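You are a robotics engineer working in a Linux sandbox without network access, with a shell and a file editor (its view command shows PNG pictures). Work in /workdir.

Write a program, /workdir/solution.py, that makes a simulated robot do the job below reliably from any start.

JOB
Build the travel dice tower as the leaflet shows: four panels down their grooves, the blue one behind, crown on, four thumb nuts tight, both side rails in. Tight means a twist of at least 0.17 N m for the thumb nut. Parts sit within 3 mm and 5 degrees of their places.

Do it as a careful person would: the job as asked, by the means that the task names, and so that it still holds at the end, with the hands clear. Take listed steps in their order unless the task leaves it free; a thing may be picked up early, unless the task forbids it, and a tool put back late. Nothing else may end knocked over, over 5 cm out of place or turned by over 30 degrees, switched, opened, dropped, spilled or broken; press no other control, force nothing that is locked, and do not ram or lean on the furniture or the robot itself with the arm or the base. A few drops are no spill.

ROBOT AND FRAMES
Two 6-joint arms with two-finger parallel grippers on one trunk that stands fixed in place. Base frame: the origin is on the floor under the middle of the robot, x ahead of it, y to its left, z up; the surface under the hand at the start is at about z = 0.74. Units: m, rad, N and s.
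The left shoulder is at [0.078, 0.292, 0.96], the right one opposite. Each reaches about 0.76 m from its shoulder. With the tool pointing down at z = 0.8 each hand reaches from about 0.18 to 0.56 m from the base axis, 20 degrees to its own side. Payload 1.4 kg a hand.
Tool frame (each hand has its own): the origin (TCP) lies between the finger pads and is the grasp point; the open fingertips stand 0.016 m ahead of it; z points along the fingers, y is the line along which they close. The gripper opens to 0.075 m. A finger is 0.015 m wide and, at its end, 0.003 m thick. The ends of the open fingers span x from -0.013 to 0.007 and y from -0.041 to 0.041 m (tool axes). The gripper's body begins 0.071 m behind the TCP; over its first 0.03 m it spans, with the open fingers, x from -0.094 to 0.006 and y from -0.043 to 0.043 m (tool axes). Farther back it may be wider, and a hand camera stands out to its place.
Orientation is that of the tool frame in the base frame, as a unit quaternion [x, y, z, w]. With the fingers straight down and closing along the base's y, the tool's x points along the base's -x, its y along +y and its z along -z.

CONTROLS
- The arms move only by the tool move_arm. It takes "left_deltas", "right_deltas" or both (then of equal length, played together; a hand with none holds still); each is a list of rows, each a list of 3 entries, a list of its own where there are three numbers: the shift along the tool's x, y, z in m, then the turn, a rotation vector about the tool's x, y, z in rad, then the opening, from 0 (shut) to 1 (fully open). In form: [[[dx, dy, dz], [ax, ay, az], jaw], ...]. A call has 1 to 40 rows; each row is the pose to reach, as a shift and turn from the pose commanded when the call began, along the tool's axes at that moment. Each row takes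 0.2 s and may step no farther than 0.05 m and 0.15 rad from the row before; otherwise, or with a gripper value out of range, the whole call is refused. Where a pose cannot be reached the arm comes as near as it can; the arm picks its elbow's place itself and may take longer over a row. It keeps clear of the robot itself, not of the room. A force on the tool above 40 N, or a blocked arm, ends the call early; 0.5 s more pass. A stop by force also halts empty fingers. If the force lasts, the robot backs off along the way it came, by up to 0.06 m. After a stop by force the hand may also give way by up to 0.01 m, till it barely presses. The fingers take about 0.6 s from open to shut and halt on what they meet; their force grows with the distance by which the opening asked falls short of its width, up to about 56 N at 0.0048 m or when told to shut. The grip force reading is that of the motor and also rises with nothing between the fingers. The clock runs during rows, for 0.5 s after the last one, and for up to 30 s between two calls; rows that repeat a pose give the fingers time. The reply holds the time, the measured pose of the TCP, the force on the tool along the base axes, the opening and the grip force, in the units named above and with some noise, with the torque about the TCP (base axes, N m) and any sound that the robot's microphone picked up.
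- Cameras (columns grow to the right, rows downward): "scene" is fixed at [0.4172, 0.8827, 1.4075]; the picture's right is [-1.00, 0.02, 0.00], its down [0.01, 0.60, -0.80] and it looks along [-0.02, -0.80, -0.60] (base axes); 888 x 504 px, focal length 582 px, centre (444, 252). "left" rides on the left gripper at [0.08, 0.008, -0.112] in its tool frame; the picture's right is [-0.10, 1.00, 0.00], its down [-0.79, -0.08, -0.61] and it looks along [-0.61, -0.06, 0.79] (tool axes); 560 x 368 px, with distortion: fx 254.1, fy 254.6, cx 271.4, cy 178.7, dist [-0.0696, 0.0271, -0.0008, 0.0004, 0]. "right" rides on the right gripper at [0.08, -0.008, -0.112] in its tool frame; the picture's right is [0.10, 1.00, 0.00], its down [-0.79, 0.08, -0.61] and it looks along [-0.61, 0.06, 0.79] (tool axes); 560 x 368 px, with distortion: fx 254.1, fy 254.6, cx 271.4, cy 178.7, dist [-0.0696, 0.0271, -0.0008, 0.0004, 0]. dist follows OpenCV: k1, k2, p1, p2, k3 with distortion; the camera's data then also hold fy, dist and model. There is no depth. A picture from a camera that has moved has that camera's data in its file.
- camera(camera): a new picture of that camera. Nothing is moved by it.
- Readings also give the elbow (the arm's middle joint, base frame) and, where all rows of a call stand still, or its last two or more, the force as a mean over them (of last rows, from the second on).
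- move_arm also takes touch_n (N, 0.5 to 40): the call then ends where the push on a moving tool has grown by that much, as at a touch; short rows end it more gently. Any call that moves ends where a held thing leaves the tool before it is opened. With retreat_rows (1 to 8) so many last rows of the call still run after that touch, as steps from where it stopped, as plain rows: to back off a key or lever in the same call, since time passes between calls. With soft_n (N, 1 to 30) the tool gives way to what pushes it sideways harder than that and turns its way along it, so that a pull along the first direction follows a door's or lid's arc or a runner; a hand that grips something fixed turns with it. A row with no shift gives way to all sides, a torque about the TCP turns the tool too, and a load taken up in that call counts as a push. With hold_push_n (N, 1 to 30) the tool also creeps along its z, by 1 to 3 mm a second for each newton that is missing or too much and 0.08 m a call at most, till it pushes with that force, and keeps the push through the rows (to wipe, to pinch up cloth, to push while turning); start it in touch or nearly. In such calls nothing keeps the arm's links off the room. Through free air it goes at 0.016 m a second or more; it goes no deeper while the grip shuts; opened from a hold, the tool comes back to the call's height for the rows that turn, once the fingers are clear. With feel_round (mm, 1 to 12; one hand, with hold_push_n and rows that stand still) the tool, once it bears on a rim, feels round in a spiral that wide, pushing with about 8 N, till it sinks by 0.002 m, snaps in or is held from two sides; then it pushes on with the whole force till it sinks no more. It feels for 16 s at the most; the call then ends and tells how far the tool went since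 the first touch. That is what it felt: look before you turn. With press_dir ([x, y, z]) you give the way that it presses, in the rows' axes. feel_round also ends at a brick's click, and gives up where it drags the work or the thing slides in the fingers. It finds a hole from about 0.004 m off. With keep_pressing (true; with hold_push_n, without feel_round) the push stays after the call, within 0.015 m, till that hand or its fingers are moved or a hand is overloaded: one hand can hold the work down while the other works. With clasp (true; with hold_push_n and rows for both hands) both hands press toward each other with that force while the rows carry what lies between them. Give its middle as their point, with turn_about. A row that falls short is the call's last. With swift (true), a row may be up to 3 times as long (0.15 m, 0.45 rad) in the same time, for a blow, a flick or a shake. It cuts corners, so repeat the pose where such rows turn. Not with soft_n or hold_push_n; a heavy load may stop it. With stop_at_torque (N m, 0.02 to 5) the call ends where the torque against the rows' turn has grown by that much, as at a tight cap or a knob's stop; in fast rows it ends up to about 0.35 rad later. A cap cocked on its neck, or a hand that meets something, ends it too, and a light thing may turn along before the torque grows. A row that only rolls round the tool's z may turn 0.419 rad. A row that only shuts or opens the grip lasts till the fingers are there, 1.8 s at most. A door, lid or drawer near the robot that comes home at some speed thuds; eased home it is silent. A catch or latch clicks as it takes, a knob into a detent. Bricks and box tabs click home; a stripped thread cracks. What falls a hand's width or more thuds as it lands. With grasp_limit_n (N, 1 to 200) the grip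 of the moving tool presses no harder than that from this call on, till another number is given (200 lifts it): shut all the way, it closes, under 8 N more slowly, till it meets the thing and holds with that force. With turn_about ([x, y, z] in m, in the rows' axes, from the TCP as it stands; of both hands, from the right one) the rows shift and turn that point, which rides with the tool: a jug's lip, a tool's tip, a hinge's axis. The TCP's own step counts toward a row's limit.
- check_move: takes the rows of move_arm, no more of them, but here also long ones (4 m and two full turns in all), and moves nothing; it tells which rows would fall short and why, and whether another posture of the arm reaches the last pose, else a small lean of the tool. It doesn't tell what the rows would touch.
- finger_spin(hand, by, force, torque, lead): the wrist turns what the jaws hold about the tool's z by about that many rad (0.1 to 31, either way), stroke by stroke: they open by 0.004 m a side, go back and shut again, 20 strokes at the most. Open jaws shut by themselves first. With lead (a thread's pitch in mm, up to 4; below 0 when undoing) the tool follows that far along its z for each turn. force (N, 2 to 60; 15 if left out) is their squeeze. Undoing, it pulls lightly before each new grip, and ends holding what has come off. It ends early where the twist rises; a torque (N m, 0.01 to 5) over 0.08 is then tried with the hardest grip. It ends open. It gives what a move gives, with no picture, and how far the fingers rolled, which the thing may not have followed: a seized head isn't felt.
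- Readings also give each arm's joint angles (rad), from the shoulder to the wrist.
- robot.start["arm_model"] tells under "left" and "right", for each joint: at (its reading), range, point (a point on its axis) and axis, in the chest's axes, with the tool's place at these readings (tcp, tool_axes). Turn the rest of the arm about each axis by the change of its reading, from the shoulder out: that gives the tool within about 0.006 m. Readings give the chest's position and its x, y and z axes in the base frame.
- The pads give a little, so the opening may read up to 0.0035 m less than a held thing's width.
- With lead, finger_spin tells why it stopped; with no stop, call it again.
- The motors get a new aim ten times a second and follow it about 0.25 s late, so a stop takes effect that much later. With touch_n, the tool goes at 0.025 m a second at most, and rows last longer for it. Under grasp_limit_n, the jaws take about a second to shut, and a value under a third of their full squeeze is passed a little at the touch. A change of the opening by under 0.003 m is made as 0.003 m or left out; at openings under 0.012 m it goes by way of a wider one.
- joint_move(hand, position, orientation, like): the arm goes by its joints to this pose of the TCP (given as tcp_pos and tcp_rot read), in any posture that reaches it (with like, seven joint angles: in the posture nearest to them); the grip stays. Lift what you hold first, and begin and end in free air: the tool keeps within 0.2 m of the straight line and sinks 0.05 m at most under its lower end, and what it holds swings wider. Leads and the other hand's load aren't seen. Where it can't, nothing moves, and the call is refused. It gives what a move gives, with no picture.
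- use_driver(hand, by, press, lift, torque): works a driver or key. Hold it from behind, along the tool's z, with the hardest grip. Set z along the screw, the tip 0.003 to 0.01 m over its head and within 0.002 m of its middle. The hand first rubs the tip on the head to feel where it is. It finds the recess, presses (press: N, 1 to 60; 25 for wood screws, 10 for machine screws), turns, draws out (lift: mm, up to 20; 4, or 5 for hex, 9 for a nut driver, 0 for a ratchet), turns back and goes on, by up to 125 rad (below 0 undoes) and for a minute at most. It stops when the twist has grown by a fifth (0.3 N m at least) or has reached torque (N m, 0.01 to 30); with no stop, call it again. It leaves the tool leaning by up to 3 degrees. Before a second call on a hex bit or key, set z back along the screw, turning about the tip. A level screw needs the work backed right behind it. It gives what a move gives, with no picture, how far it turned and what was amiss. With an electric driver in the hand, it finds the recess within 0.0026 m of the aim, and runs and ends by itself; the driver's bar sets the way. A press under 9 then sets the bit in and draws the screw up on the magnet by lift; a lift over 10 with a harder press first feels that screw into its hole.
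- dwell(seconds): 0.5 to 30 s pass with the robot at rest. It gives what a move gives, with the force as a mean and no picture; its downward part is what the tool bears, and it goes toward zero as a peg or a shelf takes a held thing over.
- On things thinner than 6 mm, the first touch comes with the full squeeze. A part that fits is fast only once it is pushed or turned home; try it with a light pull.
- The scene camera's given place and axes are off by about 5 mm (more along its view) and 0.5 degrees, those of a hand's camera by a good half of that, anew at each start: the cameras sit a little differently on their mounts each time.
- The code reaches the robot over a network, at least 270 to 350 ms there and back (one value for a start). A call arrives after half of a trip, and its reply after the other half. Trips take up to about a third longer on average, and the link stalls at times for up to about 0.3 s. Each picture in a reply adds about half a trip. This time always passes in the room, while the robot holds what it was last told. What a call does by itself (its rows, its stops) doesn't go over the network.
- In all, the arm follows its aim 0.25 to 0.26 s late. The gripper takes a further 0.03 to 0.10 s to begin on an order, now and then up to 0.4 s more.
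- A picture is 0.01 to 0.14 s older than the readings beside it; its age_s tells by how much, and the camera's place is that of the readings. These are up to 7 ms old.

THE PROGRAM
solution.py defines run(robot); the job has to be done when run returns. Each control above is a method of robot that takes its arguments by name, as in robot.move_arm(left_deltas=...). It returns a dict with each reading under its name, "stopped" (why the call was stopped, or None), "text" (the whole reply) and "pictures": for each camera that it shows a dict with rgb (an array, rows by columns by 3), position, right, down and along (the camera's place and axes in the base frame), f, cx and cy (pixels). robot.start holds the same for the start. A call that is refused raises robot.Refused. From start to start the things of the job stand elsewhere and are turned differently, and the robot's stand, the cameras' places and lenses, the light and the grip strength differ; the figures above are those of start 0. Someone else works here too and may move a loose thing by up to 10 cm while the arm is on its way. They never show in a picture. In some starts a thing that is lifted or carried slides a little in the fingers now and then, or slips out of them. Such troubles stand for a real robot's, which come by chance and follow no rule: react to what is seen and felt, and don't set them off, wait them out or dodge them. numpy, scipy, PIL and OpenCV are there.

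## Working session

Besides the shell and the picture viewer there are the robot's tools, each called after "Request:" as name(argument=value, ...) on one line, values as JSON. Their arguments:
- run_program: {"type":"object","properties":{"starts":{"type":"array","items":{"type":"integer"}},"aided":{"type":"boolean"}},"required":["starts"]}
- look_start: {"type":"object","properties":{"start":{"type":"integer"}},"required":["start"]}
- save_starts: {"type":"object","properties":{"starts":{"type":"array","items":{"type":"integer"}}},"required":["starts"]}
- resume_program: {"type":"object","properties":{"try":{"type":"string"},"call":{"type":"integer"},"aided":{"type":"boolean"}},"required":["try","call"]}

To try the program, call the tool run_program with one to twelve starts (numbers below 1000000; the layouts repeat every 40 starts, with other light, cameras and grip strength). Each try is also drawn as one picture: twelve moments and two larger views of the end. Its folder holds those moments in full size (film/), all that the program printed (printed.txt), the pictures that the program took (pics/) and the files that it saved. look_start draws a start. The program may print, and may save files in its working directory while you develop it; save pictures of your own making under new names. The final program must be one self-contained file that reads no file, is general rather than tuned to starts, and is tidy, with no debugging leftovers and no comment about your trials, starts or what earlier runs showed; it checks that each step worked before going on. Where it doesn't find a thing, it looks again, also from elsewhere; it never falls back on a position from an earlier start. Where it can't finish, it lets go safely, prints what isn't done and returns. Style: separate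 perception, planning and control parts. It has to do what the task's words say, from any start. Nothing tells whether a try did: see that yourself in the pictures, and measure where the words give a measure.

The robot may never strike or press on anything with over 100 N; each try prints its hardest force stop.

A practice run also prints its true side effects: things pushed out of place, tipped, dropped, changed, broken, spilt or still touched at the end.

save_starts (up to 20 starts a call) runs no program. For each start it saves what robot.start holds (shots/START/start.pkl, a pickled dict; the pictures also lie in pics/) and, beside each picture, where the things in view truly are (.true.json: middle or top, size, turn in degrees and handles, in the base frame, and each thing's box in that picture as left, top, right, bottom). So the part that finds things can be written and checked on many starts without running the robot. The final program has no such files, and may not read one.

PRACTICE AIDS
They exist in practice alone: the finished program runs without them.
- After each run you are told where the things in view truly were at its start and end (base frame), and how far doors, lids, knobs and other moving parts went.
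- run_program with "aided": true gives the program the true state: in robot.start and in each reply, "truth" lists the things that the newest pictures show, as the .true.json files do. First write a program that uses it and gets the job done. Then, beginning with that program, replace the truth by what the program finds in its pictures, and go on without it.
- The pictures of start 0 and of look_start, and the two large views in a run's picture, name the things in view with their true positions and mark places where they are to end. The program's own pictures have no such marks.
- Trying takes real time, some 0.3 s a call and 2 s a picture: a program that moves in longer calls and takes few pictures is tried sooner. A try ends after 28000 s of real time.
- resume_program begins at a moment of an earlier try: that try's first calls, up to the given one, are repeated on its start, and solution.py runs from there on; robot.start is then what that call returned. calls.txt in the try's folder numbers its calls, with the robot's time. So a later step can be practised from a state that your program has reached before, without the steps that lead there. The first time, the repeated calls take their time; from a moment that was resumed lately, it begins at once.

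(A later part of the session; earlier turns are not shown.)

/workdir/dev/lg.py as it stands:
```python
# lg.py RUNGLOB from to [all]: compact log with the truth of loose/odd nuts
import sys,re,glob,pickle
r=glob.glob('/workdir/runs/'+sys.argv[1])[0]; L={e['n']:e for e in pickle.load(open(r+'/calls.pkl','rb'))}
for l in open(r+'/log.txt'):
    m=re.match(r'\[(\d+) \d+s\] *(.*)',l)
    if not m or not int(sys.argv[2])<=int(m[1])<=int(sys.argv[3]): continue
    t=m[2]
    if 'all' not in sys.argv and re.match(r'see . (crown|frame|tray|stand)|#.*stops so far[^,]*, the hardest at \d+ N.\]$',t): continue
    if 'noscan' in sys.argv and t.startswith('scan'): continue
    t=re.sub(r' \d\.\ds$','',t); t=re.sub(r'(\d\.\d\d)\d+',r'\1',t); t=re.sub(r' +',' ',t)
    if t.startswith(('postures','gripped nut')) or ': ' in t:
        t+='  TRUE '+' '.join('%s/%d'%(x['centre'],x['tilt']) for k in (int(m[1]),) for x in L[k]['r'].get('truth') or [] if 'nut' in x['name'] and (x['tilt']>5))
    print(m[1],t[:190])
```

View /workdir/v/m.png

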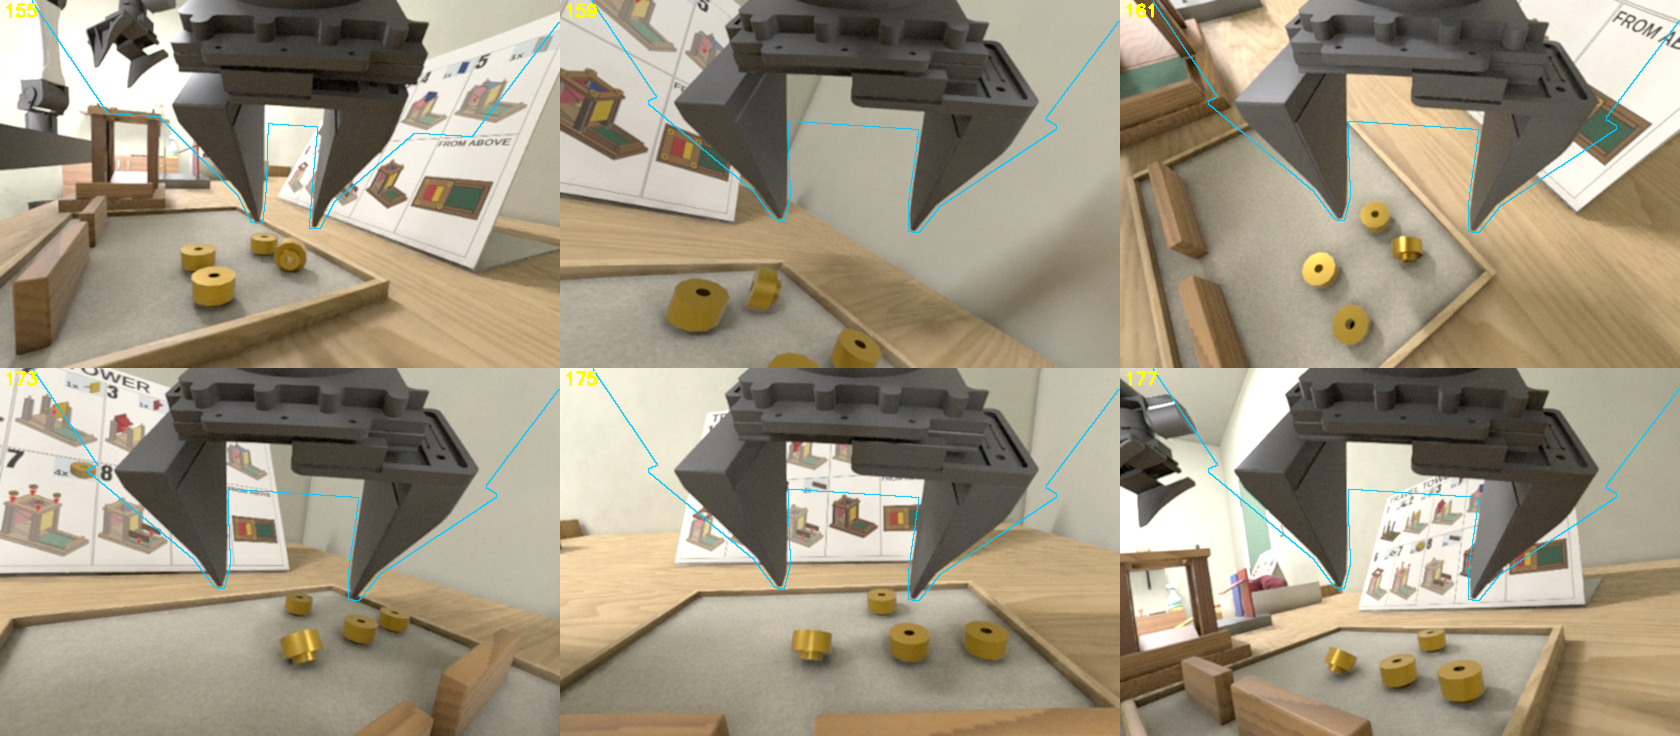

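```bash
cd /workdir && python dev/lg.py 027_start47 128 520 noscan | grep -v "steer\|watch\|see . nut . False (0.[012]" | head -90
```

```text
131 gripped nut 1 0.02 [ 0.00 0.00 0.00 -0.00 0.00 -0.00]  TRUE [0.35, -0.27, 0.754]/180
141 postures [1.53 2.20 1.57]  TRUE [0.354, -0.266, 0.757]/90
143 see r nut 1 True (0.83 n71 c1.0 s3) moved 0.2 0.7
147 gripped nut 1 0.02 [ 0.00 0.00 0.00 -0.00 -0.00 0.00]  TRUE [0.352, -0.267, 0.757]/90
158 postures [1.90 1.39 2.22]  TRUE [0.35, -0.27, 0.753]/180
160 see r nut 1 True (0.66 n68 c0.9 s1) moved 0.2 0.0
164 gripped nut 1 0.02 [-0.00 0.00 -0.00 -0.00 -0.00 -0.00]  TRUE [0.35, -0.27, 0.754]/180
175 postures [1.36 2.01 1.22]  TRUE [0.352, -0.275, 0.757]/90
177 see r nut 1 True (0.82 n78 c1.0 s0) moved 0.1 0.1
182 gripped nut 1 0.02 [ 0.00 0.00 0.00 0.00 -0.00 0.00]  TRUE [0.352, -0.275, 0.757]/90
193 postures [2.22 1.38 1.79]  TRUE 
193 fit the nut 1: the nut 1 does not stand up  TRUE 
200 see r nut 1 True (0.75 n72 c1.0 s2) moved 0.1 0.0
205 postures [2.27 1.30 1.92 ]  TRUE 
208 see l nut 1 True (0.61 n63 c1.0 s0) moved 0.0 0.0
212 gripped nut 1 0.02 [ 0.00 -0.00 0.00 -0.00 0.00 -0.00 ]  TRUE 
214 see l nut 1 True (0.68 n47 c1.0 s3) moved 1.9 0.4
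217 see l nut 1 True (0.74 n48 c1.0 s1) moved 0.5 0.2
218 see r nut 1 True (0.50 n38 c1.0 s1) moved 0.7 0.2
221 see l nut 1 True (0.71 n47 c1.0 s1) moved 0.1 0.2
222 see r nut 1 True (0.60 n38 c1.0 s0) moved 0.0 0.1
226 TRUE MOVE tower frame [ 0.29 0.05 0.82 -0.09 0. ] -> [ 0.29 0.06 0.82 -0.09 0.00]
227 see l nut 1 True (0.50 n47 c1.0 s2) moved 0.2 0.1
229 TRUE MOVE tower frame [ 0.29 0.06 0.82 -0.09 0.00] -> [ 0.29 0.06 0.82 -0.09 0. ]
235 see l nut 1 True (0.51 n47 c1.0 s1) moved 0.1 0.1
236 see r nut 1 True (0.48 n32 c1.0 s0) moved 0.2 0.0
246 TRUE MOVE tower frame [ 0.29 0.06 0.82 -0.09 0. ] -> [ 0.29 0.07 0.82 -0.09 0.00]
247 TRUE MOVE tower frame [ 0.29 0.07 0.82 -0.09 0.00] -> [ 0.28 0.07 0.82 -0.08 0. ]
262 see l nut 1 True (0.51 n47 c1.0 s0) moved 0.0 0.0
263 see r nut 1 False (0.39 n30 c1.0 s2) moved 0.0 0.0
279 TRUE MOVE tower frame [ 0.28 0.07 0.82 -0.08 0. ] -> [ 0.28 0.07 0.82 -0.08 0.00]
310 fit the nut 1: the nut 1 did not go in  TRUE 
317 see l nut 1 True (0.64 n44 c1.0 s2) moved 0.0 0.0
329 postures [1.97 1.49 1.85]  TRUE 
331 see l nut 1 True (0.45 n63 c1.0 s29) moved 2.0 0.0
336 gripped nut 1 0.02 [ 0.00 0.00 0.00 0.00 0.00 -0.00]  TRUE 
338 see l nut 1 True (0.72 n46 c1.0 s9) moved 3.4 0.1
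341 see l nut 1 True (0.61 n46 c1.0 s2) moved 0.6 0.1
342 see r nut 1 True (0.45 n33 c1.0 s3) moved 1.9 0.2
344 see l nut 1 True (0.48 n46 c1.0 s4) moved 0.1 0.5
345 see r nut 1 True (0.56 n33 c1.0 s4) moved 0.9 0.0
347 TRUE MOVE tower frame [ 0.28 0.07 0.82 -0.08 0.00] -> [ 0.28 0.08 0.82 -0.08 0. ]
353 see l nut 1 True (0.53 n62 c1.0 s1) moved 0.3 0.0
354 see r nut 1 True (0.67 n26 c1.0 s2) moved 0.6 0.0
354 seated [-0. -0.00 0.00 0.00 0.00 2.09] 5.32 0.00
354 ===== fit the nut 2
356 see r nut 2 True (0.53 n68 c0.4 s3) moved 0.9 0.0
361 gripped nut 2 0.02 [-0.00 0.00 0.00 -0.00 -0.00 -0.00]  TRUE 
363 see r nut 2 True (0.58 n57 c0.7 s1) moved 0.4 0.5
366 DROPPED nut 2 [ 0.44 -0.08 0.86 ] []
366 fit the nut 2: dropped on purpose  TRUE 
393 postures [2.23 1.41 1.81]  TRUE 
395 see r nut 2 True (0.65 n65 c0.6 s0) moved 0.1 0.0
399 TRUE MOVE fittings tray [ 0.35 -0.22 0.74 -0.09 0. ] -> [ 0.34 -0.22 0.74 -0.09 0. ]
399 gripped nut 2 0.02 [-0. -0.00 -0.00 0.00 -0.00 -0.00]  TRUE 
401 fit the nut 2: the fingers missed the nut 2  TRUE 
410 see r nut 2 True (0.82 n69 c1.0 s5) moved 0.1 0.0
416 postures [2.19 1.36 1.79]  TRUE 
419 see l nut 2 True (0.67 n60 c0.9 s3) moved 0.5 0.0
424 gripped nut 2 0.02 [-0. 0.00 0.00 -0.00 0.00 0.00]  TRUE 
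426 fit the nut 2: the fingers missed the nut 2  TRUE 
435 see r nut 2 True (0.72 n66 c1.0 s11) moved 0.3 0.0
441 postures [2.37 1.67 1.84]  TRUE 
443 see r nut 2 True (0.64 n64 c0.9 s9) moved 0.4 0.0
448 gripped nut 2 0.02 [-0.00 -0. -0.00 -0.00 -0.00 -0.00]  TRUE 
450 see r nut 2 True (0.83 n48 c1.0 s2) moved 0.9 0.9
454 see r nut 2 True (0.76 n49 c1.0 s1) moved 0.2 0.2
455 see l nut 2 True (0.58 n34 c1.0 s1) moved 0.8 0.1
462 see l nut 2 True (0.73 n64 c1.0 s1) moved 0.3 0.0
466 gripped nut 2 0.02 [-0.00 0.00 0.00 -0.00 0.00 -0.00]  TRUE 
468 see l nut 2 True (0.70 n47 c1.0 s1) moved 1.0 0.0
471 see l nut 2 True (0.81 n48 c1.0 s2) moved 0.5 0.5
472 see r nut 2 True (0.52 n36 c1.0 s1) moved 0.6 0.1
474 see l nut 2 True (0.81 n47 c1.0 s1) moved 0.0 0.2
475 see r nut 2 True (0.62 n36 c1.0 s1) moved 0.2 0.1
480 see l nut 2 True (0.61 n49 c1.0 s2) moved 0.2 0.3
481 see r nut 2 True (0.52 n35 c0.8 s1) moved 0.2 0.1
488 see l nut 2 True (0.65 n48 c1.0 s2) moved 0.1 0.3
489 see r nut 2 True (0.48 n32 c0.8 s0) moved 0.1 0.1
490 TRUE MOVE tower frame [ 0.28 0.08 0.82 -0.08 0. ] -> [ 0.28 0.08 0.83 -0.08 0.00]
494 TRUE MOVE tower frame [ 0.28 0.08 0.83 -0.08 0.00] -> [ 0.28 0.08 0.82 -0.08 0.00]
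496 TRUE MOVE tower frame [ 0.28 0.08 0.82 -0.08 0.00] -> [ 0.27 0.08 0.83 -0.08 0.00]
497 TRUE MOVE tower frame [ 0.27 0.08 0.83 -0.08 0.00] -> [ 0.27 0.08 0.83 -0.08 0.00]
501 TRUE MOVE tower frame [ 0.27 0.08 0.83 -0.08 0.00] -> [ 0.28 0.08 0.82 -0.08 0.00]
504 TRUE MOVE tower frame [ 0.28 0.08 0.82 -0.08 0.00] -> [ 0.28 0.08 0.83 -0.08 0.00]
508 TRUE MOVE tower frame [ 0.28 0.08 0.83 -0.08 0.00] -> [ 0.27 0.08 0.82 -0.08 0. ]
510 TRUE MOVE tower frame [ 0.27 0.08 0.82 -0.08 0. ] -> [ 0.27 0.08 0.83 -0.08 0.00]
511 TRUE MOVE tower frame [ 0.27 0.08 0.83 -0.08 0.00] -> [ 0.28 0.08 0.83 -0.08 0.00]
515 TRUE MOVE tower frame [ 0.28 0.08 0.83 -0.08 0.00] -> [ 0.28 0.08 0.82 -0.08 0. ]
518 TRUE MOVE tower frame [ 0.28 0.08 0.82 -0.08 0. ] -> [ 0.28 0.08 0.83 -0.08 0.00]
```

```bash
cd /workdir && ls && wc -l src/*
```

```text
bak
build.py
dev
mont.py
pics
runs
sh.py
shots
show.py
solution.py
src
start0
v
   128 src/10_geometry.py
   112 src/20_arm.py
   247 src/30_shapes.py
   225 src/40_vision.py
   376 src/50_world.py
   453 src/60_planning.py
   141 src/70_control.py
   675 src/80_job.py
  2357 total
```

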